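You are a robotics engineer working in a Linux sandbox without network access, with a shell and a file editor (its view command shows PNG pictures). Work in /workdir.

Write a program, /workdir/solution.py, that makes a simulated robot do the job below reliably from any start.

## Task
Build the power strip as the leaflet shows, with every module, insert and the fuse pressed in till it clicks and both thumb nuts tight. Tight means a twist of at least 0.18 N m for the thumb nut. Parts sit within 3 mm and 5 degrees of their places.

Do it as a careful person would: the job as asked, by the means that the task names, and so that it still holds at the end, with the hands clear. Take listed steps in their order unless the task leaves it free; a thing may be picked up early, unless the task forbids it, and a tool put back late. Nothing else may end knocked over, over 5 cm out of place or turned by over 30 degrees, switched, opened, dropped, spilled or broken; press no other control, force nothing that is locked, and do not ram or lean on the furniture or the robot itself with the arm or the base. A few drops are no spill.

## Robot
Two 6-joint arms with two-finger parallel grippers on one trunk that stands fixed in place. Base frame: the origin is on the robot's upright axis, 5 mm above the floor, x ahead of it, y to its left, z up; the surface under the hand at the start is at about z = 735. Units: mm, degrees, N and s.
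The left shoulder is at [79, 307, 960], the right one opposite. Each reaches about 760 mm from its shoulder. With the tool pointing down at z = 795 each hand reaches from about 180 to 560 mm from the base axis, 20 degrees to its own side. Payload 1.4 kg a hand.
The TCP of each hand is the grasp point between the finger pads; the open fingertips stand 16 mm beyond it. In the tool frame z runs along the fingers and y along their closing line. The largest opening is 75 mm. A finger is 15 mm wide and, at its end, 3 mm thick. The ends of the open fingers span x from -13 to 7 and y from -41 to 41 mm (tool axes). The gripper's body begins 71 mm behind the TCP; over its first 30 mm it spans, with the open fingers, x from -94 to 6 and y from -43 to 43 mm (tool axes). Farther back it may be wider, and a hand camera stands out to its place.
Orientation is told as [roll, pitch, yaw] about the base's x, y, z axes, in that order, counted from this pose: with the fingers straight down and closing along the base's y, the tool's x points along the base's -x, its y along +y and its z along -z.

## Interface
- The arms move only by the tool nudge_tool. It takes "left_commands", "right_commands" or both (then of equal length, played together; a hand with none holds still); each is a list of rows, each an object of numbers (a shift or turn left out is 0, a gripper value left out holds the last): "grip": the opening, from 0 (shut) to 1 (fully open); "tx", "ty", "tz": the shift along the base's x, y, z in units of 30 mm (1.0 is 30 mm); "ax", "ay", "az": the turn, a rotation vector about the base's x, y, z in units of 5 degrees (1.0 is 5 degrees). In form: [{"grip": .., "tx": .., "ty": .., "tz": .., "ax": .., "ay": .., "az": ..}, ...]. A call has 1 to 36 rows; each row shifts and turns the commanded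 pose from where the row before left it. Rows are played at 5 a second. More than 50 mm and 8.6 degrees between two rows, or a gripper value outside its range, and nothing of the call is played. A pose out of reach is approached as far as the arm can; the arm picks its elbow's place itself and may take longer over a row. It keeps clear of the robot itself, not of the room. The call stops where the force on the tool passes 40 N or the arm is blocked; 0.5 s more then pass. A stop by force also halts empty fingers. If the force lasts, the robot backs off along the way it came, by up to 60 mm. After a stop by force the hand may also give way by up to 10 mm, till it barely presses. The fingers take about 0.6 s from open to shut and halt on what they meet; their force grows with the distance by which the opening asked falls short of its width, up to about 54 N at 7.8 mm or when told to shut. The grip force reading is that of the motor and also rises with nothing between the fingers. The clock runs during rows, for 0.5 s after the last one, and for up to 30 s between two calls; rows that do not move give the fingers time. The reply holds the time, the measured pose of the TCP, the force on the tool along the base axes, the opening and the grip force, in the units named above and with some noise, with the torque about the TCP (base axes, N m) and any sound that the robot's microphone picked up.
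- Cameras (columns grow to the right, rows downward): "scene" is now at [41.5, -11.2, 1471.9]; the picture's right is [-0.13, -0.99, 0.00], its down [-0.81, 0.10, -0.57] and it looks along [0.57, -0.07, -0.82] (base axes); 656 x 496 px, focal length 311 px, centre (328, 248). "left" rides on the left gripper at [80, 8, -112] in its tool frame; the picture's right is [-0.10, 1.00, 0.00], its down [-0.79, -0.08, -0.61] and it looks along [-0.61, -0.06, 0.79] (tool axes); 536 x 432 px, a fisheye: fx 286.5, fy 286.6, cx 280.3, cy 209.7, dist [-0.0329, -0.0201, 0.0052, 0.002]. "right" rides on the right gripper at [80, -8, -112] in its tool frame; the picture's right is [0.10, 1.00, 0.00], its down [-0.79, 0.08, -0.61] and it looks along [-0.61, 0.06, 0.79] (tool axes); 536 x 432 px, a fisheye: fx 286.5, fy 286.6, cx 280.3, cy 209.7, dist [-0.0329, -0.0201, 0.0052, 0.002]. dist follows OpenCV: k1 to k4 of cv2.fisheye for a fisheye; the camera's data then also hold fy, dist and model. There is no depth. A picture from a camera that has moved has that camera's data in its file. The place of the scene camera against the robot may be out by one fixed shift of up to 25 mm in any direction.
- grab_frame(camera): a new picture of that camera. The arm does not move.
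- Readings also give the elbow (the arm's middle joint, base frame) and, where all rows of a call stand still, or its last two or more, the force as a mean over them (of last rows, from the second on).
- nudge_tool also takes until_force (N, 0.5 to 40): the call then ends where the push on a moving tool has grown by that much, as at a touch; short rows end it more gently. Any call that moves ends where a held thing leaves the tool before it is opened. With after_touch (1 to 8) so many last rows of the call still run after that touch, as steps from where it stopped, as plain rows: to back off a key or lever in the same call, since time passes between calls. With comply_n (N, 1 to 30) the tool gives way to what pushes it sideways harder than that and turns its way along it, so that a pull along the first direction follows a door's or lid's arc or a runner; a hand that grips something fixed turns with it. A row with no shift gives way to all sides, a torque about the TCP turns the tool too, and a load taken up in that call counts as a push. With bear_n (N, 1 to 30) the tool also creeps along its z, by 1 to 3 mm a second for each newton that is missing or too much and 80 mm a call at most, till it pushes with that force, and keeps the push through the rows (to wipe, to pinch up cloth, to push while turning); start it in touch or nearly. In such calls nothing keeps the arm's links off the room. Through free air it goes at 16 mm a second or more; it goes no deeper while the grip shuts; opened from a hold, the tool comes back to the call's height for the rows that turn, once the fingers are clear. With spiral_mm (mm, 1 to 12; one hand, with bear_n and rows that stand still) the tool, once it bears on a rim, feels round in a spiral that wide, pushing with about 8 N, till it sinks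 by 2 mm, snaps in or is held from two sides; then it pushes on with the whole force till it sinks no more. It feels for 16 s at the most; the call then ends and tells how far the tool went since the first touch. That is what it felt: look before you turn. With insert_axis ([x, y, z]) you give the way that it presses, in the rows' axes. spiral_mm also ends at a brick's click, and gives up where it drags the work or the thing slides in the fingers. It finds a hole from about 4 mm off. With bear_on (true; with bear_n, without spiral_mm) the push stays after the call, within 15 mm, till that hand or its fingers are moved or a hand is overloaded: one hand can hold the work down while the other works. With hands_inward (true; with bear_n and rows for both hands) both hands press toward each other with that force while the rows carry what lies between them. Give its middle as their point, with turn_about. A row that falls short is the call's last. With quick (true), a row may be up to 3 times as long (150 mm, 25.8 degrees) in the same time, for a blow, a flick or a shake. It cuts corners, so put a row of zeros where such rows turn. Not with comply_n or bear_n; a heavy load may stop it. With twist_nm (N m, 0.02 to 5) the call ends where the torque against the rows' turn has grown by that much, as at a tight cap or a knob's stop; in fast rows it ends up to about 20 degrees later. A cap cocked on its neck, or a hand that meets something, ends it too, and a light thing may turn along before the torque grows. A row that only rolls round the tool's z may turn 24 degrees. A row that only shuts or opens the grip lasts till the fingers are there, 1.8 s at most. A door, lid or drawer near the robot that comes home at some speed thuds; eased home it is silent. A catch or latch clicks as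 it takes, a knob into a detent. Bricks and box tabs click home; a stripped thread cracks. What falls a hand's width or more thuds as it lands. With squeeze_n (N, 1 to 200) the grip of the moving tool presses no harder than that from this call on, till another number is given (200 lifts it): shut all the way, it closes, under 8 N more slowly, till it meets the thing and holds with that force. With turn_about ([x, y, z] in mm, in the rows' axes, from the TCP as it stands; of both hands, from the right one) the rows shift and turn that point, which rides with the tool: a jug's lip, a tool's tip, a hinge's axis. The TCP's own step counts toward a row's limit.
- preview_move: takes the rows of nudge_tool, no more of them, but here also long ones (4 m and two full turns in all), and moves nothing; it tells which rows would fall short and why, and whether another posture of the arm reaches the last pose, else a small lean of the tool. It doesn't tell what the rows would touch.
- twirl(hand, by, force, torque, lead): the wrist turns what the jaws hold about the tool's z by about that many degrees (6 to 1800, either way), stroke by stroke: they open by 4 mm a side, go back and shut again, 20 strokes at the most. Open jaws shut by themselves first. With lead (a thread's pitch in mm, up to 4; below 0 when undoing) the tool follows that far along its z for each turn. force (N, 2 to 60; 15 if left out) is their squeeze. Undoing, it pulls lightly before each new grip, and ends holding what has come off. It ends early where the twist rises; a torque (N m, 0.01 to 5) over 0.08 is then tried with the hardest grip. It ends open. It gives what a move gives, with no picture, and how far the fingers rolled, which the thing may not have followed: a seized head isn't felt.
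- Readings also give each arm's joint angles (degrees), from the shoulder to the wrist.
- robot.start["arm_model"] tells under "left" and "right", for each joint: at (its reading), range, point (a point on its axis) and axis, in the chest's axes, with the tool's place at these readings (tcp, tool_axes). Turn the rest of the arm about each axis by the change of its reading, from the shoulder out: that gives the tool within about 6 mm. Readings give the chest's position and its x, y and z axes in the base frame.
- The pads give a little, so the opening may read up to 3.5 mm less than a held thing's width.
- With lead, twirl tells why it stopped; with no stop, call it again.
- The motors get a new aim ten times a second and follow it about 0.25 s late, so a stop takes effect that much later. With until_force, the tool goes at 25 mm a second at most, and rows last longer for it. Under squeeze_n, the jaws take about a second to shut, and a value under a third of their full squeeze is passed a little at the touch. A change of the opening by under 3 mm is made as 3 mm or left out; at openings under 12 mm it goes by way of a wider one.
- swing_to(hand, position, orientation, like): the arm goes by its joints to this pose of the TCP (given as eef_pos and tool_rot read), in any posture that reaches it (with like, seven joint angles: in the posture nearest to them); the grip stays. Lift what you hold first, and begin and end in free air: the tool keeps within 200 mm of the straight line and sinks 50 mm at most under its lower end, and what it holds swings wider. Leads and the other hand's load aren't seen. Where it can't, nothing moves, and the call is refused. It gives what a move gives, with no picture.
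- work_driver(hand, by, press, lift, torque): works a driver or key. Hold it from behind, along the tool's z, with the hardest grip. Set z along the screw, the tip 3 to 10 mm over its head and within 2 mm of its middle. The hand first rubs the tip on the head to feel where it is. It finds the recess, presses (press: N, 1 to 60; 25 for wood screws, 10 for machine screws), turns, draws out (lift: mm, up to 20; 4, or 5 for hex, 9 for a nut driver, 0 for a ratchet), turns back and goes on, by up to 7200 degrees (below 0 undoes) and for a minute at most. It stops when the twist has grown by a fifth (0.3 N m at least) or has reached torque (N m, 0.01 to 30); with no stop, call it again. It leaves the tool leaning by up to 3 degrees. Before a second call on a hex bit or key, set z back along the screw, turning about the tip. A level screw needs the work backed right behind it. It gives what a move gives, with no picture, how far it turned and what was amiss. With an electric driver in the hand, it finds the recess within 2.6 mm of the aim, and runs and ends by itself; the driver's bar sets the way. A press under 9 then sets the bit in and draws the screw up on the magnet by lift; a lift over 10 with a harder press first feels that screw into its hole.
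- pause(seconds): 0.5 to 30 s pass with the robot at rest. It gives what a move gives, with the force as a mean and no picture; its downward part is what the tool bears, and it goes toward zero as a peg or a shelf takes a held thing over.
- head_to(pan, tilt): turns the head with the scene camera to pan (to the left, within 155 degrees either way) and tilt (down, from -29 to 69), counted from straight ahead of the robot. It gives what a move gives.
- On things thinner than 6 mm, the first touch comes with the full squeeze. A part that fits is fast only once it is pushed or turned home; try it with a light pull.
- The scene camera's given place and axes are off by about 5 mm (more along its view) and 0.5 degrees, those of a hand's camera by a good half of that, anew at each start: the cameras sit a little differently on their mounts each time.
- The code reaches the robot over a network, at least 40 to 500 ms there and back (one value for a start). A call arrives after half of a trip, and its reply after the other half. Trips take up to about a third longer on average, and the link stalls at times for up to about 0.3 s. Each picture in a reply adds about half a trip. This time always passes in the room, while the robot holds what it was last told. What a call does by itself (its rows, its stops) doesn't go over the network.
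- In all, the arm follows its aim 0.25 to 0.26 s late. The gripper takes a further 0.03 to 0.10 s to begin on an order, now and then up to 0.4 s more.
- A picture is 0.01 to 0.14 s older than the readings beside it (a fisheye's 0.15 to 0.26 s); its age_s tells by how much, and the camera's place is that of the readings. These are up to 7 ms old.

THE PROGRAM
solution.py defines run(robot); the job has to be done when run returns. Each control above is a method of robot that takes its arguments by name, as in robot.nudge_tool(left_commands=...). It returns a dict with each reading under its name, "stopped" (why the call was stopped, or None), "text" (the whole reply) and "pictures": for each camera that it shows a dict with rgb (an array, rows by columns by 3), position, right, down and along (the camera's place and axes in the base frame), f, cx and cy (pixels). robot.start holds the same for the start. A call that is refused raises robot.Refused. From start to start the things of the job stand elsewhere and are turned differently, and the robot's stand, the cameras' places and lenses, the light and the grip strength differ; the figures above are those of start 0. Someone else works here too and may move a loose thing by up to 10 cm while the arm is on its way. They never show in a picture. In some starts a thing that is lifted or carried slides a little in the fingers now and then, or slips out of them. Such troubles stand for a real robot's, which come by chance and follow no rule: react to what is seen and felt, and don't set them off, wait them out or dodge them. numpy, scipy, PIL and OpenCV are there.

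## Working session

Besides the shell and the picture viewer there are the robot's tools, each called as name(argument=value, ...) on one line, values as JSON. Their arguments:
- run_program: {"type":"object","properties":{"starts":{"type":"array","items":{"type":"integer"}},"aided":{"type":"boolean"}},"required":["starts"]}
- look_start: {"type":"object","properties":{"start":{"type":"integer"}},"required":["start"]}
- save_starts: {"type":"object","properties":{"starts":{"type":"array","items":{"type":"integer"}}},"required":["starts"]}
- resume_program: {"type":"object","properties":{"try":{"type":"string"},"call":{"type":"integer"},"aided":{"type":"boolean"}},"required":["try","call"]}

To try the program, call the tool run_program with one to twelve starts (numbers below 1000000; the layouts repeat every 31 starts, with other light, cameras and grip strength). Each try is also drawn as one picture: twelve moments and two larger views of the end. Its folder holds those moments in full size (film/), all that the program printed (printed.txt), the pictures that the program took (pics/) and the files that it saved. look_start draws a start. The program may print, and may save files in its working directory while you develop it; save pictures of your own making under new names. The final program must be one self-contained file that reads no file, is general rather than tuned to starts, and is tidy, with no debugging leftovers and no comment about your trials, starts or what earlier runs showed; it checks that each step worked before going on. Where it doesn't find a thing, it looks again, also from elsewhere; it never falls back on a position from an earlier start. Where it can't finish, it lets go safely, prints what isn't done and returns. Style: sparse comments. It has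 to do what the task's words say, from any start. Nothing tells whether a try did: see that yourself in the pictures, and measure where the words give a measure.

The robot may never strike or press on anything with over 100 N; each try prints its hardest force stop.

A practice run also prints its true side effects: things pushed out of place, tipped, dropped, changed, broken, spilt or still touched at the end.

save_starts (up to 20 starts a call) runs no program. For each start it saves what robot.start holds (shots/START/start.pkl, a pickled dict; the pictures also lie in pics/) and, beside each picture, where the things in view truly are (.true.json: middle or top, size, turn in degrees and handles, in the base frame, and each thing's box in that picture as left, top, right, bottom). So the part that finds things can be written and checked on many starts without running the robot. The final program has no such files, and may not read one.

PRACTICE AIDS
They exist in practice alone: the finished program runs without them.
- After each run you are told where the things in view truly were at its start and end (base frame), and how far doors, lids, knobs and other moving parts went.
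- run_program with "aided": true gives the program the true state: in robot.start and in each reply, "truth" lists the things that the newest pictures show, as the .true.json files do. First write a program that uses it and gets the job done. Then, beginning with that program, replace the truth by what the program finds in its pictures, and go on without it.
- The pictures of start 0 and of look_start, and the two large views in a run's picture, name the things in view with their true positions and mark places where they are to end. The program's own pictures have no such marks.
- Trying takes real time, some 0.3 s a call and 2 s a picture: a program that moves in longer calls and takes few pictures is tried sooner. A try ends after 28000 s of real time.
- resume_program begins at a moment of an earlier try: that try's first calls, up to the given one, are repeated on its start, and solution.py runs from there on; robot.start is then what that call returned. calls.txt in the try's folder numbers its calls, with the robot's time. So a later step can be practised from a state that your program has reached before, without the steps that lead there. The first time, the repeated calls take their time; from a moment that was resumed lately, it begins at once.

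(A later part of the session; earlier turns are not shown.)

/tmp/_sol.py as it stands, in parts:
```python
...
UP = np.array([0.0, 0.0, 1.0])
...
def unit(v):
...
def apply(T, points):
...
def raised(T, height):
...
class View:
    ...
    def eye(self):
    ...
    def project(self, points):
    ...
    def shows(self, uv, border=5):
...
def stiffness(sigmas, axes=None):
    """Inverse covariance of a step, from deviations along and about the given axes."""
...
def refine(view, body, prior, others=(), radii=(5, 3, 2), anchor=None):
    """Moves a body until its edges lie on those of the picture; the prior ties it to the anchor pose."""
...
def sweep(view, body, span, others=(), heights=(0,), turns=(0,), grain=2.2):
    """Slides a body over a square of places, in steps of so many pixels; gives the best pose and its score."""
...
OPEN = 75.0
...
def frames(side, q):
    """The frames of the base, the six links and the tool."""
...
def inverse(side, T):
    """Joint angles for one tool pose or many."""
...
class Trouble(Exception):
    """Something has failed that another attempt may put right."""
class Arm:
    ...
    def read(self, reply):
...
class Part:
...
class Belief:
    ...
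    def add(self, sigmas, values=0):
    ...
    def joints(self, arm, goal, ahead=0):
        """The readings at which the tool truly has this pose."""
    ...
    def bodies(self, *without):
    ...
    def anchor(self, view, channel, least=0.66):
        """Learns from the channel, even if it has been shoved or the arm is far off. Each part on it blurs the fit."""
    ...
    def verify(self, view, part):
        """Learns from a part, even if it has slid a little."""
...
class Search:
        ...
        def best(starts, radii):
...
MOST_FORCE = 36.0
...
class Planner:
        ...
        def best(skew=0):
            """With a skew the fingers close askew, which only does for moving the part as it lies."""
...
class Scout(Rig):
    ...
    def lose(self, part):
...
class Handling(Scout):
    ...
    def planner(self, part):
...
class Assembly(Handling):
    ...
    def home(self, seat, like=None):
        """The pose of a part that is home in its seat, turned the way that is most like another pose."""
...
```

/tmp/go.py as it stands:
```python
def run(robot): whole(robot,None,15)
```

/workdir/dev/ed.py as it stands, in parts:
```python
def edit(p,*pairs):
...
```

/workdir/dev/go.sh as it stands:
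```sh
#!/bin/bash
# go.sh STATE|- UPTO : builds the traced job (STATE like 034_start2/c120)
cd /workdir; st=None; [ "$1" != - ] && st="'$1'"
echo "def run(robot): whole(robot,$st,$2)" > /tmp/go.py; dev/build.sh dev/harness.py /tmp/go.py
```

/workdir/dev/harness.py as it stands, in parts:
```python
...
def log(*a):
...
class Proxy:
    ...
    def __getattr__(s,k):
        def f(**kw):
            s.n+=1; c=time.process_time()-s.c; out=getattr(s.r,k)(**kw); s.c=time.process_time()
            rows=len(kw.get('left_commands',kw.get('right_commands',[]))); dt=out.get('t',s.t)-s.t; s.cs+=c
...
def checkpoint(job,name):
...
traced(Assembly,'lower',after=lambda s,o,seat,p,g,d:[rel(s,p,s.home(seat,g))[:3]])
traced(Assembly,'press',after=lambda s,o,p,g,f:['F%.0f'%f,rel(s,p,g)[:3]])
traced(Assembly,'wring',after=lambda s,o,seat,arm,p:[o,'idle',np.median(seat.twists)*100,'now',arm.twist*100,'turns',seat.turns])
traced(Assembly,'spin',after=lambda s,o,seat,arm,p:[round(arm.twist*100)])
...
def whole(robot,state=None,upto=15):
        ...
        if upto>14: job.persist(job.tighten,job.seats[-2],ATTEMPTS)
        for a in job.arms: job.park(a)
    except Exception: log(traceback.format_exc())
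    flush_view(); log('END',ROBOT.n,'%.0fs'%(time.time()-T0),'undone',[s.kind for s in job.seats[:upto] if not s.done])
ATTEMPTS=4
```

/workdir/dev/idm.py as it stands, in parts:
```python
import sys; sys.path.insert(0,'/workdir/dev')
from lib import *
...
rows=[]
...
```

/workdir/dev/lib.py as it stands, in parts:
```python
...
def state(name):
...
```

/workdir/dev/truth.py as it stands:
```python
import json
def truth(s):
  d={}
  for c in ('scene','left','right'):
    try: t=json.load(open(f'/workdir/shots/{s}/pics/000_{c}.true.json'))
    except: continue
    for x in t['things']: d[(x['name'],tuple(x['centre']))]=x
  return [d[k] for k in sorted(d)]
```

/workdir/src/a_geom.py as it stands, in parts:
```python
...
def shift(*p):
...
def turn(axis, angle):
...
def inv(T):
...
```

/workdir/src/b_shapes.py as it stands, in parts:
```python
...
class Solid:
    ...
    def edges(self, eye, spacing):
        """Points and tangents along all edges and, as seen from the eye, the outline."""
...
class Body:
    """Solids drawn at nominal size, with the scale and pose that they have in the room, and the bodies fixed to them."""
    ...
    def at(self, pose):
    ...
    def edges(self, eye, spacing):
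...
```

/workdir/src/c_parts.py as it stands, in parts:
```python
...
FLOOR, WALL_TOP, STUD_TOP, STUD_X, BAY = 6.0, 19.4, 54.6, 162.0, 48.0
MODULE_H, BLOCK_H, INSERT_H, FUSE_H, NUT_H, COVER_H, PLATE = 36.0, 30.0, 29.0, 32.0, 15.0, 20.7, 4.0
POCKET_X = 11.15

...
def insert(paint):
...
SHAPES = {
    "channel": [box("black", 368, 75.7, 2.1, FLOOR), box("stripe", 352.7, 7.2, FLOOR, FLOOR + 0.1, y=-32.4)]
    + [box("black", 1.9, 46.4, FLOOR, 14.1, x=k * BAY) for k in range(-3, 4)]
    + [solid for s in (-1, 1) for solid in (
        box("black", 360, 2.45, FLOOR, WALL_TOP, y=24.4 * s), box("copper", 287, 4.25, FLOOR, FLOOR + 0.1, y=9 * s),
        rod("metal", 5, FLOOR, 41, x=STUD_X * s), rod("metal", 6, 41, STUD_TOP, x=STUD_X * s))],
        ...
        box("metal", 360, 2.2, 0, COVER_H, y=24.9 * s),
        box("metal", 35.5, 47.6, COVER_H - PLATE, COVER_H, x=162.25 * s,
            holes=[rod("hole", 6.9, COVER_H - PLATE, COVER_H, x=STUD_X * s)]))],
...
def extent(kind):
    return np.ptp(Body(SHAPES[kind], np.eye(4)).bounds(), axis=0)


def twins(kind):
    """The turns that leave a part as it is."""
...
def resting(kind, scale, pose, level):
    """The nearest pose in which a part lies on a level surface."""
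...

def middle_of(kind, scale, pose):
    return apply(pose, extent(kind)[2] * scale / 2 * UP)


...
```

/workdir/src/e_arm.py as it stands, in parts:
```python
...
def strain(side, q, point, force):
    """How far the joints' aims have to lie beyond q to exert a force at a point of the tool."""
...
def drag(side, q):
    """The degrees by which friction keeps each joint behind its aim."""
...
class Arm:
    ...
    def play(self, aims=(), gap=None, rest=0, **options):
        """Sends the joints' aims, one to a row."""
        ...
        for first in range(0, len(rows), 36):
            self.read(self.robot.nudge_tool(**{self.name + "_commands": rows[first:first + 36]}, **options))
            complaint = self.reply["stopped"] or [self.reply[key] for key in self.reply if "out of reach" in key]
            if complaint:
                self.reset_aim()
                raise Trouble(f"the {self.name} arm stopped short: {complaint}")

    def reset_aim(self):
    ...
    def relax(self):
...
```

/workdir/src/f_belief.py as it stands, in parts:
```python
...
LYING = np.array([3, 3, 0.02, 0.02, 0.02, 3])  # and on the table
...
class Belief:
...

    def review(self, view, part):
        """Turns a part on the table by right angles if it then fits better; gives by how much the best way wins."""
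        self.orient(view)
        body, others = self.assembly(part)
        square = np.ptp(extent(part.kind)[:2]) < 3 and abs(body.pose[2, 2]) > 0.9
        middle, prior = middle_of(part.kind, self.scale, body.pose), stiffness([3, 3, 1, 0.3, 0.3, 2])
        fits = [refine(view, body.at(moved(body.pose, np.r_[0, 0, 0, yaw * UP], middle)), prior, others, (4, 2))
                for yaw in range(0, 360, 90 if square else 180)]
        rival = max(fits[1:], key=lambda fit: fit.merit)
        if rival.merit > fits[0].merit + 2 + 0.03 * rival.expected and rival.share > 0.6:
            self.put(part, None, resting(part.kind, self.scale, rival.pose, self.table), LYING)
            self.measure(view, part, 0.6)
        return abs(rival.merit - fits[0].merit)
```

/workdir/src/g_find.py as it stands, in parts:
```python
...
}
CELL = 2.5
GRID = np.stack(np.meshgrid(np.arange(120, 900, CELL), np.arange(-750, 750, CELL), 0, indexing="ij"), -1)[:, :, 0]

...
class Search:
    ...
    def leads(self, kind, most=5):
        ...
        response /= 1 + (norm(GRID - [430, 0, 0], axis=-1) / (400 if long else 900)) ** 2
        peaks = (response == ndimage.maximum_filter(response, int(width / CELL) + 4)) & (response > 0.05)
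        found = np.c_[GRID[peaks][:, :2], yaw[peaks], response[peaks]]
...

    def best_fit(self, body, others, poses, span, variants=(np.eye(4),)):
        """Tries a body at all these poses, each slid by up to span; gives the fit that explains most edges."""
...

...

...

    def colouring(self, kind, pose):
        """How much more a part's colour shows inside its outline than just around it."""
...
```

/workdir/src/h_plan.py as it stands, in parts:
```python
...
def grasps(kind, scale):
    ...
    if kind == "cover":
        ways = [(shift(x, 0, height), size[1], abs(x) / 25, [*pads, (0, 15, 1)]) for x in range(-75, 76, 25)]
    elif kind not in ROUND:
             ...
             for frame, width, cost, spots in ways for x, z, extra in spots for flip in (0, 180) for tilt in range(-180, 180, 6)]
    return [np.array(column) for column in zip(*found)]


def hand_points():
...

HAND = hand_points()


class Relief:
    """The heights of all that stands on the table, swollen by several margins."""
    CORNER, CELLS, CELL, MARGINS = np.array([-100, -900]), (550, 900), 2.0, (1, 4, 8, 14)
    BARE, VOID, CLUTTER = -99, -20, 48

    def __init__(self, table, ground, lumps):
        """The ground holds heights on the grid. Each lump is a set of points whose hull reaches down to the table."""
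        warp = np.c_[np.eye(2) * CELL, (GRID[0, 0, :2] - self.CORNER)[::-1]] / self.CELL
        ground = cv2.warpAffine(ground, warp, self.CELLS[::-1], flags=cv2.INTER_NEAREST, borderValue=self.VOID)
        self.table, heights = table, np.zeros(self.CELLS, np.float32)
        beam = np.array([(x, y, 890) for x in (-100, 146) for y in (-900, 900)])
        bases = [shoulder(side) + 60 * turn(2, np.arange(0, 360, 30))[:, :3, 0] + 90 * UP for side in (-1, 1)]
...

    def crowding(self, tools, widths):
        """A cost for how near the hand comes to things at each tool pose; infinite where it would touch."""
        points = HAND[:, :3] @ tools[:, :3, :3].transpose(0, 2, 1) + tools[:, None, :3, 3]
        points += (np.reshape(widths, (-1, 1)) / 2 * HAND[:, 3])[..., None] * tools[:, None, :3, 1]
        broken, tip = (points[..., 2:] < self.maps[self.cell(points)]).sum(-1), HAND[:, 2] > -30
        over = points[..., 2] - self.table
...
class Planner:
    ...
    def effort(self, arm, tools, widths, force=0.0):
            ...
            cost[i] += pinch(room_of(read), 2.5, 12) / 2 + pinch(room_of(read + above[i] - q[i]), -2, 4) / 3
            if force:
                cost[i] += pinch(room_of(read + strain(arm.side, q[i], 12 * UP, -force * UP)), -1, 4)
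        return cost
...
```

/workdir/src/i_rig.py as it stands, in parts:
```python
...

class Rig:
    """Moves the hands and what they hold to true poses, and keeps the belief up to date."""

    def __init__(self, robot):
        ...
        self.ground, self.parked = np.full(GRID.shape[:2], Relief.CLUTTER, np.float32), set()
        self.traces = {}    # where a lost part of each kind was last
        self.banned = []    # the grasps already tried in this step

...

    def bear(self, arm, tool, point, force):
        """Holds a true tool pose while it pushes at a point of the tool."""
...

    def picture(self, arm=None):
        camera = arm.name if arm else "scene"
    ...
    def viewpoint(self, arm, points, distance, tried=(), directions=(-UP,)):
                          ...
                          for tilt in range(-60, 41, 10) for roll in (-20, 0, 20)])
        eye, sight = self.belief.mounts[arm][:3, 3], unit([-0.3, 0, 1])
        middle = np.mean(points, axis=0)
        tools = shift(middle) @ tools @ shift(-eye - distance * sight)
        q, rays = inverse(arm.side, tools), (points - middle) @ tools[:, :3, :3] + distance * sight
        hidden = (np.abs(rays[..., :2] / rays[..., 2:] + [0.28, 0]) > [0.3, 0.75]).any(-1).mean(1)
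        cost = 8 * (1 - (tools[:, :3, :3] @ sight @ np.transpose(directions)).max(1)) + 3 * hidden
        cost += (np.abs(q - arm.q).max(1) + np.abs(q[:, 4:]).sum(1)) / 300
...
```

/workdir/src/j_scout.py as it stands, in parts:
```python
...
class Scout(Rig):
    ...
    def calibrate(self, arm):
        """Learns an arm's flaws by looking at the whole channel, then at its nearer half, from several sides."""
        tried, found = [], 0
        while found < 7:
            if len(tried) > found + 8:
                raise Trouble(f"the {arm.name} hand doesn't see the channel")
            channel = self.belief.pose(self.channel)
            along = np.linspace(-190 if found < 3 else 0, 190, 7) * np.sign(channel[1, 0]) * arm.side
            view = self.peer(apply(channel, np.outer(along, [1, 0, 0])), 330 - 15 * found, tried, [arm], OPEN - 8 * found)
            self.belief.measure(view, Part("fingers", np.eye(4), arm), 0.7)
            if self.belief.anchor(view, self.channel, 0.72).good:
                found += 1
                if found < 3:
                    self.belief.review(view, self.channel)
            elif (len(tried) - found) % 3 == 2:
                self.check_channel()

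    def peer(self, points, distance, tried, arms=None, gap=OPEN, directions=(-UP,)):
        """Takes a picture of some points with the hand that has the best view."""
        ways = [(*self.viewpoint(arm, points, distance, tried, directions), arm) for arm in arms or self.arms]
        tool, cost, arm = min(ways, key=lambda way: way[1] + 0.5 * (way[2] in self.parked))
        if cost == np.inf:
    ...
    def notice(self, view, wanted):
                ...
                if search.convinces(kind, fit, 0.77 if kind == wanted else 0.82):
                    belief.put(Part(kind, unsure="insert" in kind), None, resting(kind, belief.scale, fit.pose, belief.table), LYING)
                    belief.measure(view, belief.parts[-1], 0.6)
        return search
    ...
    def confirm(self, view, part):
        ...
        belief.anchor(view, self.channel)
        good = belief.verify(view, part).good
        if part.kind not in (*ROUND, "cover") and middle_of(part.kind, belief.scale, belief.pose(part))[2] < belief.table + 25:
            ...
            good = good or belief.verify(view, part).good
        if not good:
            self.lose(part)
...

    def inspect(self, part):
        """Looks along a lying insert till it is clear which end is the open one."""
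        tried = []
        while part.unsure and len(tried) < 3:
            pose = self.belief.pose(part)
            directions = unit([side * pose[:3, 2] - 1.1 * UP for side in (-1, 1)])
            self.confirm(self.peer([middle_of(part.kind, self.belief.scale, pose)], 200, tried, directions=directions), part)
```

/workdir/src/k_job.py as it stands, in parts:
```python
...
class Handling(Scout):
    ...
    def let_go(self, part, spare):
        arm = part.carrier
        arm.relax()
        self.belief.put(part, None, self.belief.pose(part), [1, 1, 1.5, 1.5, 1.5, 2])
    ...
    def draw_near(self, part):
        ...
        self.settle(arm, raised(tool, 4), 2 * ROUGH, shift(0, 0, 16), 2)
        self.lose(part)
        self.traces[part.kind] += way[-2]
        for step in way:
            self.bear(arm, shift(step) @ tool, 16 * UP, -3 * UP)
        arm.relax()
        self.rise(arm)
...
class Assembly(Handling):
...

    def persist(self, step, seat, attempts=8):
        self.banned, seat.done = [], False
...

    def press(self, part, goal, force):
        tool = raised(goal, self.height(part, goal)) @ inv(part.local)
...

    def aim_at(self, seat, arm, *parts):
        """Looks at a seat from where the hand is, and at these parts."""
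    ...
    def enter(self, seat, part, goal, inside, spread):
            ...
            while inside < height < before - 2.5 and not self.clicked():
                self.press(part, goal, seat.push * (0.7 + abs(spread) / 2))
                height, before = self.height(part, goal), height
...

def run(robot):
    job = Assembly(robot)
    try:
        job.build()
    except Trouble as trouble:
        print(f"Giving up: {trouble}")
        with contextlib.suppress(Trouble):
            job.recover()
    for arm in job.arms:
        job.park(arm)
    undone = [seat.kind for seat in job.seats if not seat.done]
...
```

View /tmp/a.png

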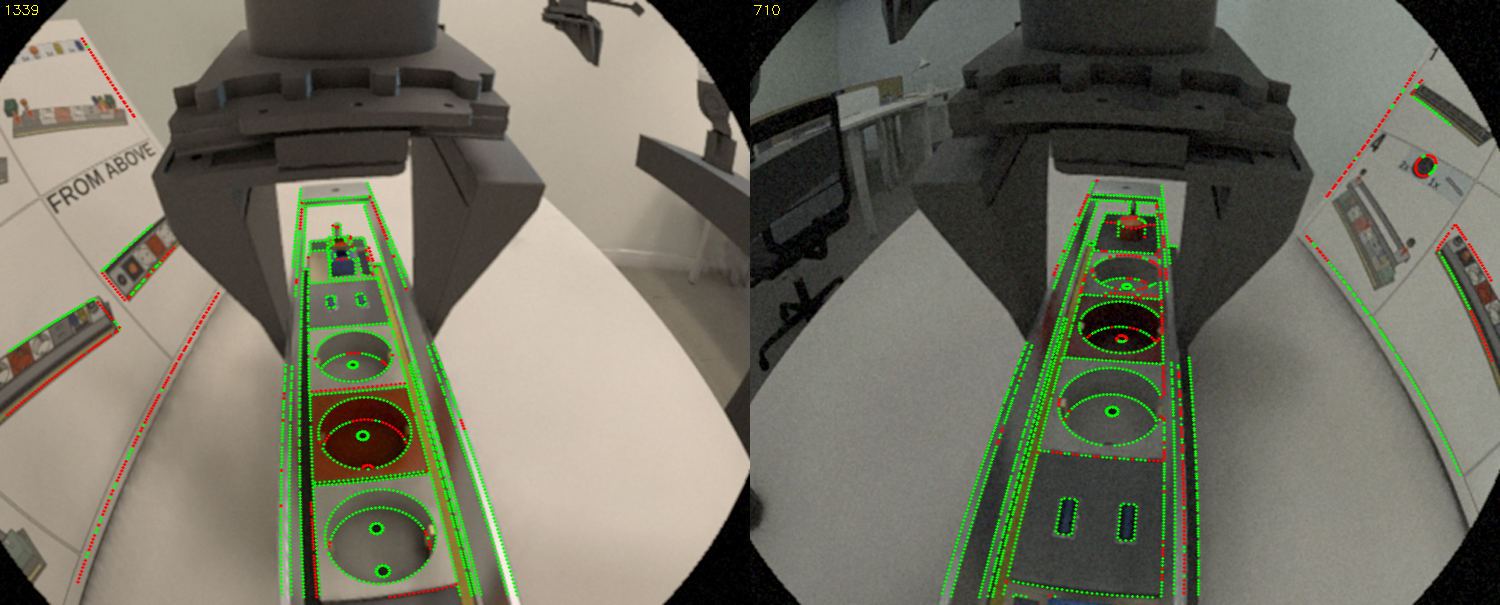

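```bash
cd /workdir && export OMP_NUM_THREADS=1 && cat dev/ed.py && python3 - <<'E'
import sys; sys.path.insert(0,'/workdir/dev')
from ed import edit
edit('src/c_parts.py','''def middle_of(''','''def lookalikes(kind, scale, pose, overturned=False):
    """A part's pose, then the others that it is easily mistaken for."""
    size, middle = extent(kind), shift(0, 0, extent(kind)[2] * scale / 2)
    if kind == "cover":
        return pose @ shift(np.outer([0, -1, 1], [PLATE_LENGTH * scale, 0, 0]))
    flips = turn(1, (0, 90 if kind == "end block" else 180))[:1 + (overturned or pose[2, 2] < 0.9)]
    spins = turn(2, np.arange(0, 360 / len(twins(kind)), 90 if np.ptp(size[:2]) < 3 else 180))
    return pose @ middle @ (flips[:, None] @ spins).reshape(-1, 4, 4) @ inv(middle)


def middle_of(''',
'''COVER_H, PLATE = 36.0, 30.0, 29.0, 32.0, 15.0, 20.7, 4.0
POCKET_X = 11.15''','''COVER_H = 36.0, 30.0, 29.0, 32.0, 15.0, 20.7
PLATE, PLATE_LENGTH, POCKET_X = 4.0, 35.5, 11.15''',
'box("metal", 35.5, 47.6','box("metal", PLATE_LENGTH, 47.6')
edit('src/f_belief.py',('    def review(self','        rival = max'),'''    def review(self, view, part):
        """Lays a part on the table another way round if it then fits better; gives by how much the best way wins."""
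        self.orient(view)
        (body, others), prior = self.assembly(part), stiffness([3, 3, 1, 0.3, 0.3, 2])
        fits = [refine(view, body.at(resting(part.kind, self.scale, pose, self.table)), prior, others, (4, 2))
                for pose in lookalikes(part.kind, self.scale, body.pose, part.unsure)]
        *_, second, best = sorted([Fit(None, 99), *fits], key=lambda fit: fit.merit)
        if best.merit > fits[0].merit + 2 + 0.03 * min(best.expected, 120) and best.share > 0.6:
            self.put(part, None, resting(part.kind, self.scale, best.pose, self.table), LYING)
            self.measure(view, part, 0.6)
        return best.merit - second.merit


@@@''')
s=open('src/f_belief.py').read(); print(s[s.index('@@@'):]); open('src/f_belief.py','w').write(s[:s.index('@@@')])
E
tail -5 src/f_belief.py; cat src/a_geom.py | sed -n 1,86p
```

```text
def edit(p,*pairs):
    p='/workdir/'+p; s=open(p).read()
    for a,b in zip(pairs[::2],pairs[1::2]):
        if isinstance(a,tuple):
            i=s.index(a[0]); j=s.index(a[1],i) if a[1] else len(s); s=s[:i]+b+s[j:]
        else:
            assert s.count(a)==1,(p,a,s.count(a)); s=s.replace(a,b)
    open(p,'w').write(s)
@@@        rival = max(fits[1:], key=lambda fit: fit.merit)
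        if rival.merit > fits[0].merit + 2 + 0.03 * rival.expected and rival.share > 0.6:
            self.put(part, None, resting(part.kind, self.scale, rival.pose, self.table), LYING)
            self.measure(view, part, 0.6)
        return abs(rival.merit - fits[0].merit)



            self.put(part, None, resting(part.kind, self.scale, best.pose, self.table), LYING)
            self.measure(view, part, 0.6)
        return best.merit - second.merit


"""Builds the modular power strip with two soft arms, guided by fitting part models to the pictures."""
import contextlib
import itertools
from dataclasses import dataclass

import cv2
import numpy as np
from scipy import ndimage
from scipy.linalg import block_diag
from scipy.spatial import ConvexHull
from scipy.spatial.transform import Rotation

# ---------------------------------------------------------------- geometry (mm, degrees, 4x4 poses)

UP = np.array([0.0, 0.0, 1.0])
norm = np.linalg.norm


def unit(v):
    v = np.asarray(v, float)
    return v / np.maximum(norm(v, axis=-1, keepdims=True), 1e-12)


def shift(*p):
    p = np.asarray(p[0] if len(p) == 1 else p, float)
    T = np.zeros(p.shape[:-1] + (4, 4)) + np.eye(4)
    T[..., :3, 3] = p
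    return T


def turn(axis, angle):
    c, s = np.cos(np.radians(angle)), np.sin(np.radians(angle))
    i, j = (axis + 1) % 3, (axis + 2) % 3
    T = np.zeros(np.shape(angle) + (4, 4)) + np.eye(4)
    T[..., i, i], T[..., i, j], T[..., j, i], T[..., j, j] = c, -s, s, c
    return T


def inv(T):
    out = np.eye(4)
    out[:3, :3] = T[:3, :3].T
    out[:3, 3] = -T[:3, :3].T @ T[:3, 3]
    return out


def apply(T, points):
    return np.asarray(points, float) @ T[:3, :3].T + T[:3, 3]


def moved(T, step, about=None):
    """T shifted by step[:3] and turned by the rotation vector step[3:] about a point, by default its origin."""
    about = T[:3, 3] if about is None else about
    R = Rotation.from_rotvec(step[3:6], degrees=True).as_matrix()
    out = np.eye(4)
    out[:3, :3] = R @ T[:3, :3]
    out[:3, 3] = R @ (T[:3, 3] - about) + about + step[:3]
    return out


def offset(A, B):
    """The step that takes pose A to pose B."""
    spin = Rotation.from_matrix(B[:3, :3] @ A[:3, :3].T).as_rotvec(degrees=True)
    return np.r_[B[:3, 3] - A[:3, 3], spin]


def carried(J, origin, point):
    """Turns the derivatives of a pose at its origin into those at a point that rides with it."""
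    return np.r_[J[:3] + np.radians(np.cross(J[3:], point - origin, axis=0)), J[3:]]


def raised(T, height):
    return shift(0, 0, height) @ T


def angle(a, b):
    return np.degrees(np.arccos(np.clip(unit(a) @ unit(b), -1, 1)))


def bearing(v):
    return np.degrees(np.arctan2(v[1], v[0]))


def wrap(a, period=360):
    return (a + period / 2) % period - period / 2
```

```bash
cd /workdir && export OMP_NUM_THREADS=1 && python3 - <<'E'
import sys; sys.path.insert(0,'/workdir/dev')
from ed import edit
edit('src/g_find.py',('    def best_fit(','    def colouring('),'''    def best_fit(self, body, others, poses, span=0):
        """Tries a body at all these poses, each slid by up to span; gives the fit that explains most edges."""
        prior = stiffness([8, 8, 0.5, 0.3, 0.3, 15] if self.view.arm else [15, 15, 4, 0.2, 0.2, 5])
        if span:
            swept = sorted((sweep(self.view, body.at(pose), span, others) for pose in poses), key=lambda found: -found[1])
            poses = [pose for pose, _ in swept[:4]]
        return max((refine(self.view, body.at(pose), prior, others) for pose in poses), key=lambda fit: fit.merit)

    def match(self, kind, poses, span=0):
        """The best fit of a part at one of these poses or their lookalikes, with its colouring."""
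        belief = self.belief
        body, others = Body(SHAPES[kind], None, belief.scale), belief.bodies()
        poses = lookalikes(kind, belief.scale, self.best_fit(body, others, poses, span).pose)
        level = body.at(poses[0]).corners()[:, 2].min() * (kind != "channel") or poses[0, 2, 3]
        fit = self.best_fit(body, others, [resting(kind, belief.scale, pose, level) for pose in poses])
        fit.colour = self.colouring(kind, fit.pose) if fit.share > 0.5 else 0
        return fit

    def identify(self, kind, lead, rest):
        """The best fit of a part that lies near a lead in this way."""
        length, width, _ = extent(kind)
        if length > 100:
            ways = [shift(x, 0, 0) @ turn(2, yaw) for x in (-44, 0, 44) for yaw in (-2, 0, 2)]
        else:
            ways = turn(2, range(0, 180 if kind not in ROUND else 360 if abs(rest[2, 2]) < 0.9 else 1, 12))
        return self.match(kind, shift(*lead[:2], self.belief.table) @ turn(2, lead[2]) @ ways @ rest, 5 + width / 3)

    def convinces(self, kind, fit, least):
        """Whether a fit has this share of its edges and the right colour, and no other module's face fits there better."""
        corners = Body(SHAPES[kind], fit.pose, self.belief.scale).corners()
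        if fit.share < least - 0.12 * (kind == "cover") or fit.colour < FAINT.get(kind, 0.3):
            return False
        for other in set(MODULES) - {kind} if kind in MODULES and fit.pose[2, 2] > 0.9 else ():
            rival = self.match(other, [fit.pose])
            if rival.share - fit.share > 0.1 * (fit.colour - rival.colour) + 0.3 * (1 - rival.count / fit.count):
                return False
        return self.view.shows(self.view.project(corners)).mean() > 0.85

''','''CELL = 2.5
''','''FAINT = {"white module": 0.15, "charger": -0.15}    # these can look much like the table around them
CELL = 2.5
''','''        peaks = (response ==''','''        response *= np.hypot(GRID[..., 0] - 60, np.abs(GRID[..., 1]) - 300) < 790
        peaks = (response ==''')
edit('src/g_find.py','''        level = body.at(poses[0]).corners()[:, 2].min() * (kind != "channel") or poses[0, 2, 3]
        fit = self.best_fit(body, others, [resting(kind, belief.scale, pose, level) for pose in poses])
''','''        level = poses[0, 2, 3] - resting(kind, belief.scale, poses[0], 0)[2, 3]
        fit = self.best_fit(body, others, [resting(kind, belief.scale, pose, level) for pose in poses])
''')
E
grep -n "class Body" -A32 src/b_shapes.py; grep -n "solid.corners" src/*.py
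```

```text
101:class Body:
102-    """Solids drawn at nominal size, with the scale and pose that they have in the room, and the bodies fixed to them."""
103-    solids: list
104-    pose: np.ndarray
105-    scale: float = 1.0
106-    riders: tuple = ()
107-
108-    def at(self, pose):
109-        return Body(self.solids, pose, self.scale, [rider.at(pose @ inv(self.pose) @ rider.pose) for rider in self.riders])
110-
111-    def edges(self, eye, spacing):
112-        points, tangents = [], []
113-        for body in (self, *self.riders):
114-            local, seen_from = inv(self.pose) @ body.pose, apply(inv(body.pose), eye) / body.scale
115-            found = np.concatenate([e for solid in body.solids for e in solid.edges(seen_from, spacing / body.scale)])
116-            points.append(apply(local, found[:, :3] * body.scale))
117-            tangents.append(found[:, 3:] @ local[:3, :3].T)
118-        return np.concatenate(points), np.concatenate(tangents)
119-
120-    def bounds(self):
121-        corners = np.concatenate([solid.corners for solid in self.solids]) * self.scale
122-        return corners.min(0), corners.max(0)
123-
124-
125-def cast(bodies, eye, rays):
126-    """Distance, normal, paint and body index of what each ray meets first; else the table."""
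127-    n = len(rays)
128-    depth, normal, paint, owner = np.full(n, np.inf), np.tile(UP, (n, 1)), np.zeros(n, int), np.full(n, -1)
129-    for index, body in enumerate(piece for body in bodies for piece in (body, *body.riders)):
130-        origin, local = (eye - body.pose[:3, 3]) @ body.pose[:3, :3] / body.scale, rays @ body.pose[:3, :3]
131-        for solid in body.solids:
132-            to = solid.middle - origin
133-            near = np.flatnonzero(to @ to - np.maximum(local @ to, 0) ** 2 < solid.radius ** 2)
src/b_shapes.py:121:        corners = np.concatenate([solid.corners for solid in self.solids]) * self.scale
src/c_parts.py:70:    corners = np.concatenate([solid.corners for solid in SHAPES[kind]]) * scale
src/i_rig.py:33:                lumps += [apply(body.pose, solid.corners * body.scale) for solid in body.solids]
```

```bash
cd /workdir && export OMP_NUM_THREADS=1 && python3 - <<'E'
import sys; sys.path.insert(0,'/workdir/dev')
from ed import edit
edit('src/b_shapes.py','''    def bounds(self):
        corners = np.concatenate([solid.corners for solid in self.solids]) * self.scale
        return corners.min(0), corners.max(0)
''','''    def corners(self):
        return np.concatenate([solid.corners for solid in self.solids]) * self.scale

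    def bounds(self):
        return self.corners().min(0), self.corners().max(0)
''')
edit('src/c_parts.py','np.concatenate([solid.corners for solid in SHAPES[kind]]) * scale','Body(SHAPES[kind], None, scale).corners()',
 'Body(SHAPES[kind], np.eye(4)).bounds()','Body(SHAPES[kind], None).corners()')
edit('src/g_find.py','''        level = poses[0, 2, 3] - resting(kind, belief.scale, poses[0], 0)[2, 3]
        fit = self.best_fit(body, others, [resting(kind, belief.scale, pose, level) for pose in poses])
''','''        fit = self.best_fit(body, others, [resting(kind, belief.scale, pose, belief.table) for pose in poses])
''','corners = Body(SHAPES[kind], fit.pose, self.belief.scale).corners()','corners = apply(fit.pose, Body(SHAPES[kind], None, self.belief.scale).corners())')
edit('src/j_scout.py',('        tried, found = [], 0','    def peer('),'''        tried, found = [], 0
        for attempt in range(16):
            channel = self.belief.pose(self.channel)
            along = np.linspace(-190 if found < 3 else 0, 190, 7) * np.sign(channel[1, 0]) * arm.side
            with contextlib.suppress(Trouble):
                view = self.peer(apply(channel, np.outer(along, [1, 0, 0])), 330 - 15 * found, tried, [arm], OPEN - 8 * found)
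                self.belief.measure(view, Part("fingers", np.eye(4), arm), 0.7)
                if self.belief.anchor(view, self.channel, 0.72).good:
                    found += 1
                    if found < 3:
                        self.belief.review(view, self.channel)
                elif (attempt - found) % 3 == 1:
                    self.check_channel()
            if found == 7:
                return
        if found < 4:
            raise Trouble(f"the {arm.name} hand doesn't see the channel")

''','''                    belief.put(Part(kind, unsure="insert" in kind), None, resting(kind, belief.scale, fit.pose, belief.table), LYING)
                    belief.measure(view, belief.parts[-1], 0.6)''','''                    part = Part(kind, unsure=fit.pose[2, 2] < 0.9 or kind in self.fallen)
                    belief.put(part, None, resting(kind, belief.scale, fit.pose, belief.table), LYING)
                    belief.measure(view, part, 0.6)''',
('        good = belief.verify(view, part).good','        if not good:'),'''        good, pose = belief.verify(view, part).good, belief.pose(part)
        if pose[2, 3] < resting(part.kind, belief.scale, pose, belief.table + 4)[2, 3]:
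            part.unsure &= belief.review(view, part) < 4
            good = good or belief.verify(view, part).good
''',
('    def inspect(',None),'''    def inspect(self, part):
        """Looks at a part from its ends till it is clear which way round it lies."""
        tried, pose = [], self.belief.pose(part)
        axis = pose[:3, 2 if abs(pose[2, 2]) < 0.9 else 0]
        directions = unit([axis - 1.1 * UP, -axis - 1.1 * UP])
        while part.unsure and len(tried) < 3:
            self.confirm(self.peer([middle_of(part.kind, self.belief.scale, pose)], 200, tried, directions=directions), part)
            directions = unit([-np.sign(tried[-1][:3, :3] @ SIGHT @ axis) * axis - 1.1 * UP])
        part.unsure = False


''')
edit('src/i_rig.py','''        self.banned = []    #''','''        self.fallen = set()     # the kinds of which a part has slipped from the fingers
        self.banned = []        #''','self.traces = {}    #','self.traces = {}        #',
'''        eye, sight = self.belief.mounts[arm][:3, 3], unit([-0.3, 0, 1])
        middle = np.mean(points, axis=0)
        tools = shift(middle) @ tools @ shift(-eye - distance * sight)
        q, rays = inverse(arm.side, tools), (points - middle) @ tools[:, :3, :3] + distance * sight
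''','''        middle = np.mean(points, axis=0)
        tools = shift(middle) @ tools @ shift(-self.belief.mounts[arm][:3, 3] - distance * SIGHT)
        q, rays = inverse(arm.side, tools), (points - middle) @ tools[:, :3, :3] + distance * SIGHT
''','@ sight @','@ SIGHT @','''

class Rig:''','''
SIGHT = unit([-0.3, 0, 1])  # where a hand's camera sees best, in the tool frame


class Rig:''')
s=open('src/i_rig.py').read().replace('exactly\n\nSIGHT','exactly\nSIGHT'); open('src/i_rig.py','w').write(s)
edit('src/h_plan.py','''        ways = [(shift(x, 0, height), size[1], abs(x) / 25, [*pads, (0, 15, 1)]) for x in range(-75, 76, 25)]''',
'''        ways = [(shift(x, 0, height), size[1], 0, [*pads, (0, 15, 1)]) for x in np.linspace(-1, 1, 5) * (STUD_X * scale - 76)]''',
'''    return [np.array(column) for column in zip(*found)]
''','''    holds, widths, costs = (np.array(column) for column in zip(*found))
    blind = (kind == "cover") & (holds[:, 0, 3] * holds[:, 1, 1] > -55)     # the camera has neither end near it
    return holds, widths, costs + 6 * blind
''',
('    def crowding(','        broken, tip'),'''    def crowding(self, tools, widths):
        """A cost for how near the hand comes to things at each tool pose; infinite where it would touch."""
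        points = skin(tools, widths)
''','''HAND = hand_points()

''','''HAND = hand_points()


def skin(tools, widths):
    points = HAND[:, :3] @ tools[:, :3, :3].transpose(0, 2, 1) + tools[:, None, :3, 3]
    return points + (np.reshape(widths, (-1, 1)) / 2 * HAND[:, 3])[..., None] * tools[:, None, :3, 1]


def off_trunk(points):
    """How far a set of points keeps off the beam and the arms' bases."""
    x, y, z = np.moveaxis(points, -1, 0)
    return np.minimum(np.maximum(x - 150, z - 895), np.maximum(np.hypot(x - 60, np.abs(y) - 300) - 63, z - 1050)).min(-1)

''','''            if force:
''','''            cost[i] += pinch(off_trunk(skin(frames(arm.side, read)[-1], np.broadcast_to(widths, len(cost))[i])), 6, 20)
            if force:
''')
E
cat > /tmp/t1.py <<'E'
import sys; sys.path.insert(0,'/workdir/dev')
from lib import *
for q,w in (([-24,-18,157,34,10,56],41.6),([-24,-20,152,40,10,56],41.6),([-35,-8,151,36,0,46],41.6),([-35,-10,146,44,0,46],41.6),([-11,-27,154,43,23,68],41.6)):
    print(off_trunk(skin(frames(-1,np.array([q],float))[-1],w)))
job=state('39_38/227'); seat=next(s for s in job.seats if not s.done); p=[p for p in job.known(seat.kind) if not p.carrier][0]
m=job.planner(p).first_move(p,[(job.home(seat),0)],28,[]); T=job.belief.pose(p)@m.grasp; print(m.arm.name,m.cost,m.final,T.round(2),job.belief.joints(m.arm,T))
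E
python3 /tmp/t1.py
```

```text
[-11.89]
[-1.37]
[-7.19]
[0.03]
[-0.2]
right 13.067904632269727 False [[  -0.9    -0.14   -0.4   219.33]
 [  -0.13    0.99   -0.06 -353.87]
 [   0.41    0.     -0.91  777.27]
 [   0.      0.      0.      1.  ]] [ -9.53  28.7  132.45  40.88   7.18 -17.33]
```

```bash
cd /workdir && export OMP_NUM_THREADS=1 && python3 - <<'E'
import sys; sys.path.insert(0,'/workdir/dev')
from ed import edit
edit('src/i_rig.py',('    def bear(','    def picture('),'''    def bear(self, arm, tools, point, force):
        """Aims at one true tool pose after the other while it pushes at a point of the tool."""
        aims = [arm.aim]
        for tool in tools:
            ahead = strain(arm.side, inverse(arm.side, tool), point, force)
            ahead += np.clip(3 * ahead, *np.outer([-1, 1], drag(arm.side, arm.q)))
            aim = self.belief.joints(arm, tool, ahead) + ahead
            aims += list(np.linspace(aims[-1], aim, 3 + int(np.abs(aim - aims[-1]).max() / 1.5))[1:])
        arm.play(aims[1:])

''')
s=open('src/i_rig.py').read().replace('np.abs(aim - aims[-1]).max() / 1.5','np.abs((aim - aims[-1]) / [1.5, 1.5, 1.5, 9, 9, 1.5]).max()'); open('src/i_rig.py','w').write(s)
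edit('src/e_arm.py','''            self.read(self.robot.nudge_tool(**{self.name + "_commands": rows[first:first + 36]}, **options))
            complaint = self.reply["stopped"] or [self.reply[key] for key in self.reply if "out of reach" in key]
''','''            try:
                self.read(self.robot.nudge_tool(**{self.name + "_commands": rows[first:first + 36]}, **options))
                complaint = self.reply["stopped"] or [self.reply[key] for key in self.reply if "out of reach" in key]
            except self.robot.Refused as refusal:
                complaint = f"refused: {refusal}"
''')
edit('src/k_job.py','''        for step in way:
            self.bear(arm, shift(step) @ tool, 16 * UP, -3 * UP)
''','''        self.bear(arm, shift(way) @ tool, 16 * UP, -3 * UP)
''','''                self.lose(part)
            arm.relax()''','''                self.fallen.add(part.kind)
                self.lose(part)
            arm.relax()''',
('    def press(self','    def aim_at('),'''    def press(self, part, goal, force, yaws=(0,)):
        tools = raised(goal, self.height(part, goal)) @ turn(2, yaws) @ inv(part.local)
        self.bear(part.carrier, tools, part.local[:3, 3], -force * UP)

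    def press_home(self, part, goal, first):
        """Presses harder and harder till there is a click."""
        with contextlib.suppress(Trouble):
            for force in np.arange(first, MOST_FORCE + 1, 3):
                if self.clicked() or part.carrier.force > MOST_FORCE - 4:
                    break
                self.press(part, goal, force)
        part.carrier.relax()

''','''        arm = part.carrier
        for peck in range(6):''','''        arm, yaws = part.carrier, (0, 3, -3, 0) if seat.kind == "cover" else (0,)
        for peck in range(6):''','seat.push * (0.7 + abs(spread) / 2))','seat.push * (0.7 + abs(spread) / 2), yaws)',
'''    def persist(''','''    def withdraw(self):
        """Ends with both hands empty and out of the way."""
        for attempt in range(3):
            with contextlib.suppress(Trouble):
                if attempt or not all(seat.done for seat in self.seats):
                    self.recover()
                for arm in self.arms:
                    self.park(arm)
                return

    def persist(''',
('def run(robot)',None),'''def run(robot):
    job = Assembly(robot)
    try:
        job.build()
    except Trouble as trouble:
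        print(f"Giving up: {trouble}")
    job.withdraw()
    undone = [seat.kind for seat in job.seats if not seat.done]
    print("Not done: " + ", ".join(undone) if undone else "The power strip is built.")
''','''        self.check_channel()
        for part in filter(''','''        if self.channel in self.belief.parts:
            self.check_channel()
        for part in filter(''')
edit('dev/harness.py',"after=lambda s,o,p,g,f:[","after=lambda s,o,p,g,f,*y:[",
"""        for a in job.arms: job.park(a)
    except Exception: log(traceback.format_exc())
""","""    except Exception: log(traceback.format_exc())
    global LIMIT; LIMIT+=600
    try: checkpoint(job,'end'); job.withdraw()
    except Exception: log(traceback.format_exc())
""","            s.n+=1; c=time","            if time.time()-T0>LIMIT: raise RuntimeError('time limit')\n            s.n+=1; c=time","ATTEMPTS=4","ATTEMPTS=5; LIMIT=5000",
"[o,'idle',np.median(seat.twists)*100","[o,'idle',np.median(seat.twists or 0)*100")
E
cat dev/build.sh; cat dev/pl1.py | head -30; (python3 dev/idm.py 39_31/75 39_34/110 > /tmp/o1 &  python3 dev/idm.py 39_37/119 > /tmp/o2; wait); cat /tmp/o1 /tmp/o2 | awk '{print}' | cut -c1-80
```

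```text
#!/bin/bash
# build.sh            : src/*.py -> solution.py
# build.sh dev files  : src/*.py + files -> dev/built.py, solution.py imports it (so that states can be pickled)
cd /workdir
if [ $# -eq 0 ]; then cat src/*.py > solution.py; python3 -c "import solution" && wc -l solution.py; rm -rf __pycache__
else cat src/*.py $@ > dev/built.py; printf 'import sys\nsys.path.insert(0, "/workdir/dev")\nfrom built import run\n' > solution.py; (cd dev; python3 -c "import built"); fi
import sys; sys.path.insert(0,'/workdir/dev')
from lib import *
from truth import truth
KIND={'module channel':'channel','strip cover':'cover','charger module':'charger','thumb nut':'nut','fuse carrier':'fuse'}
HOME=[(k,(i-2.5)*BAY,FLOOR,28) for i,k in enumerate(('fuse module','white module','red module','white module','charger','data module'))]+[
('end block',-STUD_X,FLOOR,0),('end block',STUD_X,FLOOR,0),('fuse',-2.5*BAY,FLOOR+16+8,8),('blue insert',2.5*BAY-POCKET_X,FLOOR+26,8),('yellow insert',2.5*BAY+POCKET_X,FLOOR+26,8),('cover',0,20.5,0),('nut',-STUD_X,47,0),('nut',STUD_X,47,0)]
def layout(s,cls=Assembly):
    class R: start=pickle.load(open(f'/workdir/shots/{s}/start.pkl','rb'))
    job=cls(R); B=job.belief; job.ground[:]=-99; Tr=truth(s); v=View(R.start['pictures']['scene'])
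    c=[t for t in Tr if t['name']=='module channel'][0]; B.x[0]=c['foot_top_z'][0]; B.x[1]=S=c['size'][0]/368; n=0;m=0
    for t in Tr:
        k=KIND.get(t['name'],t['name'])
        if k=='mains module': k=['white module','red module','white module'][n%3]; n+=1
        if k=='data insert': k=['blue insert','yellow insert'][m%2]; m+=1
        if k not in SHAPES: continue
        T=shift(*t['centre'][:2],B.table)@turn(2,t['yaw'])@(rests(k,S)[int(t['tilt']>45)])
        B.put(job.channel if k=='channel' else Part(k),None,T,[1]*6)
    C=B.pose(job.channel); yaw=wrap(bearing(C[:3,0])+90,180)-90
    B.put(Part('leaflet'),None,shift(C[:3,3])@turn(2,yaw)@shift(0,130,0)@turn(0,60),[1]*6)
    return job
if __name__=='__main__':
  for s in map(int,sys.argv[1:]):
    job=layout(s); B=job.belief; C=B.pose(job.channel); S=B.scale; out=[]; t0=time.time()
    rr=lambda P:min(norm(P[:2,3]-shoulder(sd)[:2]) for sd in(-1,1))
    for k,x,z,F in HOME:
        goal=C@shift(x*S,0,z*S); ms=[(job.planner(p).first_move(p,[(goal,0)]+[(raised(goal,24*S),4)]*(k=='end block'),F,[]),p) for p in B.parts if p.kind==k and not p.carrier]
        if not ms: out.append('-'); continue
        mv,p=min(ms,key=lambda m:m[0].cost)
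        out.append(f'{mv.cost:.0f}{"" if mv.final else "*"}{"^"*int(mv.final and mv.target[2,3]>goal[2,3]+1)}{"/%d"%mv.skew if mv.skew else ""}' if mv.cost<1e9 else f'[{k} r={rr(B.pose(p)):.0f}>{rr(goal):.0f}]'); B.put(p,job.channel,goal,[1]*6)
        if k=='nut':
39_31 19 char d384 | fuse 0.55 n 74 c0.20     | char 0.70 n 75 c-0.04    
39_31 51 fuse d244 | fuse 1.00 n 91 c0.63 YES | char 0.73 n102 c0.82    
39_31 57 char d269 | fuse 0.73 n103 c0.10     | char 0.93 n115 c-0.01 YES
39_31 67 char d251 | fuse 0.34 n 96 c0.00     | char 0.54 n123 c0.30    
39_34 9 fuse d382 | fuse 0.94 n 93 c0.96 YES | char 0.80 n 95 c0.17    
39_34 15 char d372 | fuse 0.84 n 47 c0.36     | char 1.00 n 53 c0.40 YES
39_34 32 fuse d326 | fuse 0.80 n107 c0.95 YES | char 0.66 n113 c0.06    
39_34 50 fuse d255 | fuse 0.71 n130 c0.87     | char 0.51 n140 c0.44    
39_34 54 char d263 | fuse 0.75 n 96 c0.02     | char 0.94 n106 c0.43 YES
39_34 58 fuse d274 | fuse 0.62 n 88 c0.63     | char 0.43 n 91 c0.00    
39_34 61 fuse d287 | fuse 0.93 n 72 c0.92     | char 0.75 n 80 c0.16    
39_34 81 char d316 | fuse 0.77 n 57 c0.37     | char 0.82 n 59 c0.49 YES
39_34 100 char d319 | fuse 0.70 n 78 c0.28     | char 0.81 n 80 c0.13    
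39_37 9 fuse d339 | fuse 0.93 n 75 c0.79 YES | char 0.78 n 80 c-0.10    
39_37 15 char d365 | fuse 0.83 n 88 c0.45     | char 0.95 n 90 c0.69 YES
39_37 18 char d361 | fuse 0.82 n 84 c0.50     | char 0.94 n 88 c0.70 YES
39_37 27 fuse d352 | fuse 0.78 n 47 c0.62 YES | char 0.61 n 46 c-0.15    
39_37 38 fuse d318 | fuse 0.57 n 94 c0.57     | char 0.41 n100 c0.00    
39_37 46 fuse d304 | fuse 0.86 n 55 c0.69 YES | char 0.67 n 61 c0.68    
39_37 50 fuse d330 | fuse 0.54 n 87 c0.64     | char 0.46 n100 c0.00    
39_37 54 char d248 | fuse 0.67 n 94 c0.02     | char 0.86 n105 c0.63 YES
39_37 54 fuse d367 | fuse 0.98 n 87 c0.70 YES | char 0.81 n 91 c-0.19    
39_37 60 char d240 | fuse 0.64 n 90 c0.00     | char 0.84 n 98 c-0.13 YES
39_37 90 fuse d246 | fuse 0.86 n 90 c0.73 YES | char 0.62 n102 c0.25    
39_37 100 char d335 | fuse 0.86 n 82 c0.44     | char 0.99 n 87 c0.79 YES
39_37 104 char d248 | fuse 0.62 n 98 c-0.04     | char 0.76 n110 c0.07    
39_37 106 char d288 | fuse 0.77 n 91 c0.22     | char 0.92 n 98 c0.49 YES
```

```bash
cd /workdir && export OMP_NUM_THREADS=1 && (python3 dev/pl1.py 2 8 10 11 12 13 > /tmp/o1 &  python3 dev/pl1.py 14 15 16 17 19 20 > /tmp/o2; wait); cat /tmp/o1 /tmp/o2; dev/go.sh - 15
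```

```text
2 6 6 6 6 7 8 7 6 13* 16* 16* 6 6(0) 6(0) 13s
8 15 6 6 7 8 7 6 6 13* 15* 16* 6 6(0) 6(0) 17s
10 9 8 7 6 8 11* 7 14^ 13* 17* 20* 6 6(0) 5(0) 19s
11 6 5 13* 13* 7 7 6 7 22* 16* 17* 7 5(0) 5(0) 19s
12 7 6 6 10 11* 11* 6 6 14* 10 19* 7 5(0) 5(0) 13s
13 8 5 7 12* 7 11* 6 7 11 10 15* 7 5(0) 5(0) 12s
14 8 6 11* 7 7 9 7 7 7 11 15* 6 5(0) 5(0) 10s
15 5 7 7 10 6 7 6 6 18* 15* 15* 6 5(0) 5(0) 15s
16 10 10 6 6 15* 6 12^ 15* 13* 17* 17* 6 6(0) 9(0) 23s
17 19* 6 10 14* 6 13* 6 7 13* 21* 22* 7 5(0) 6(0) 21s
19 5 9 6 7 7 7 6 6 7 10 15* 6 5(0) 7(0) 8s
20 5 5 8 13* 6 6 7 12^ 7 16* 16* 6 5(0) 6(0) 18s
```

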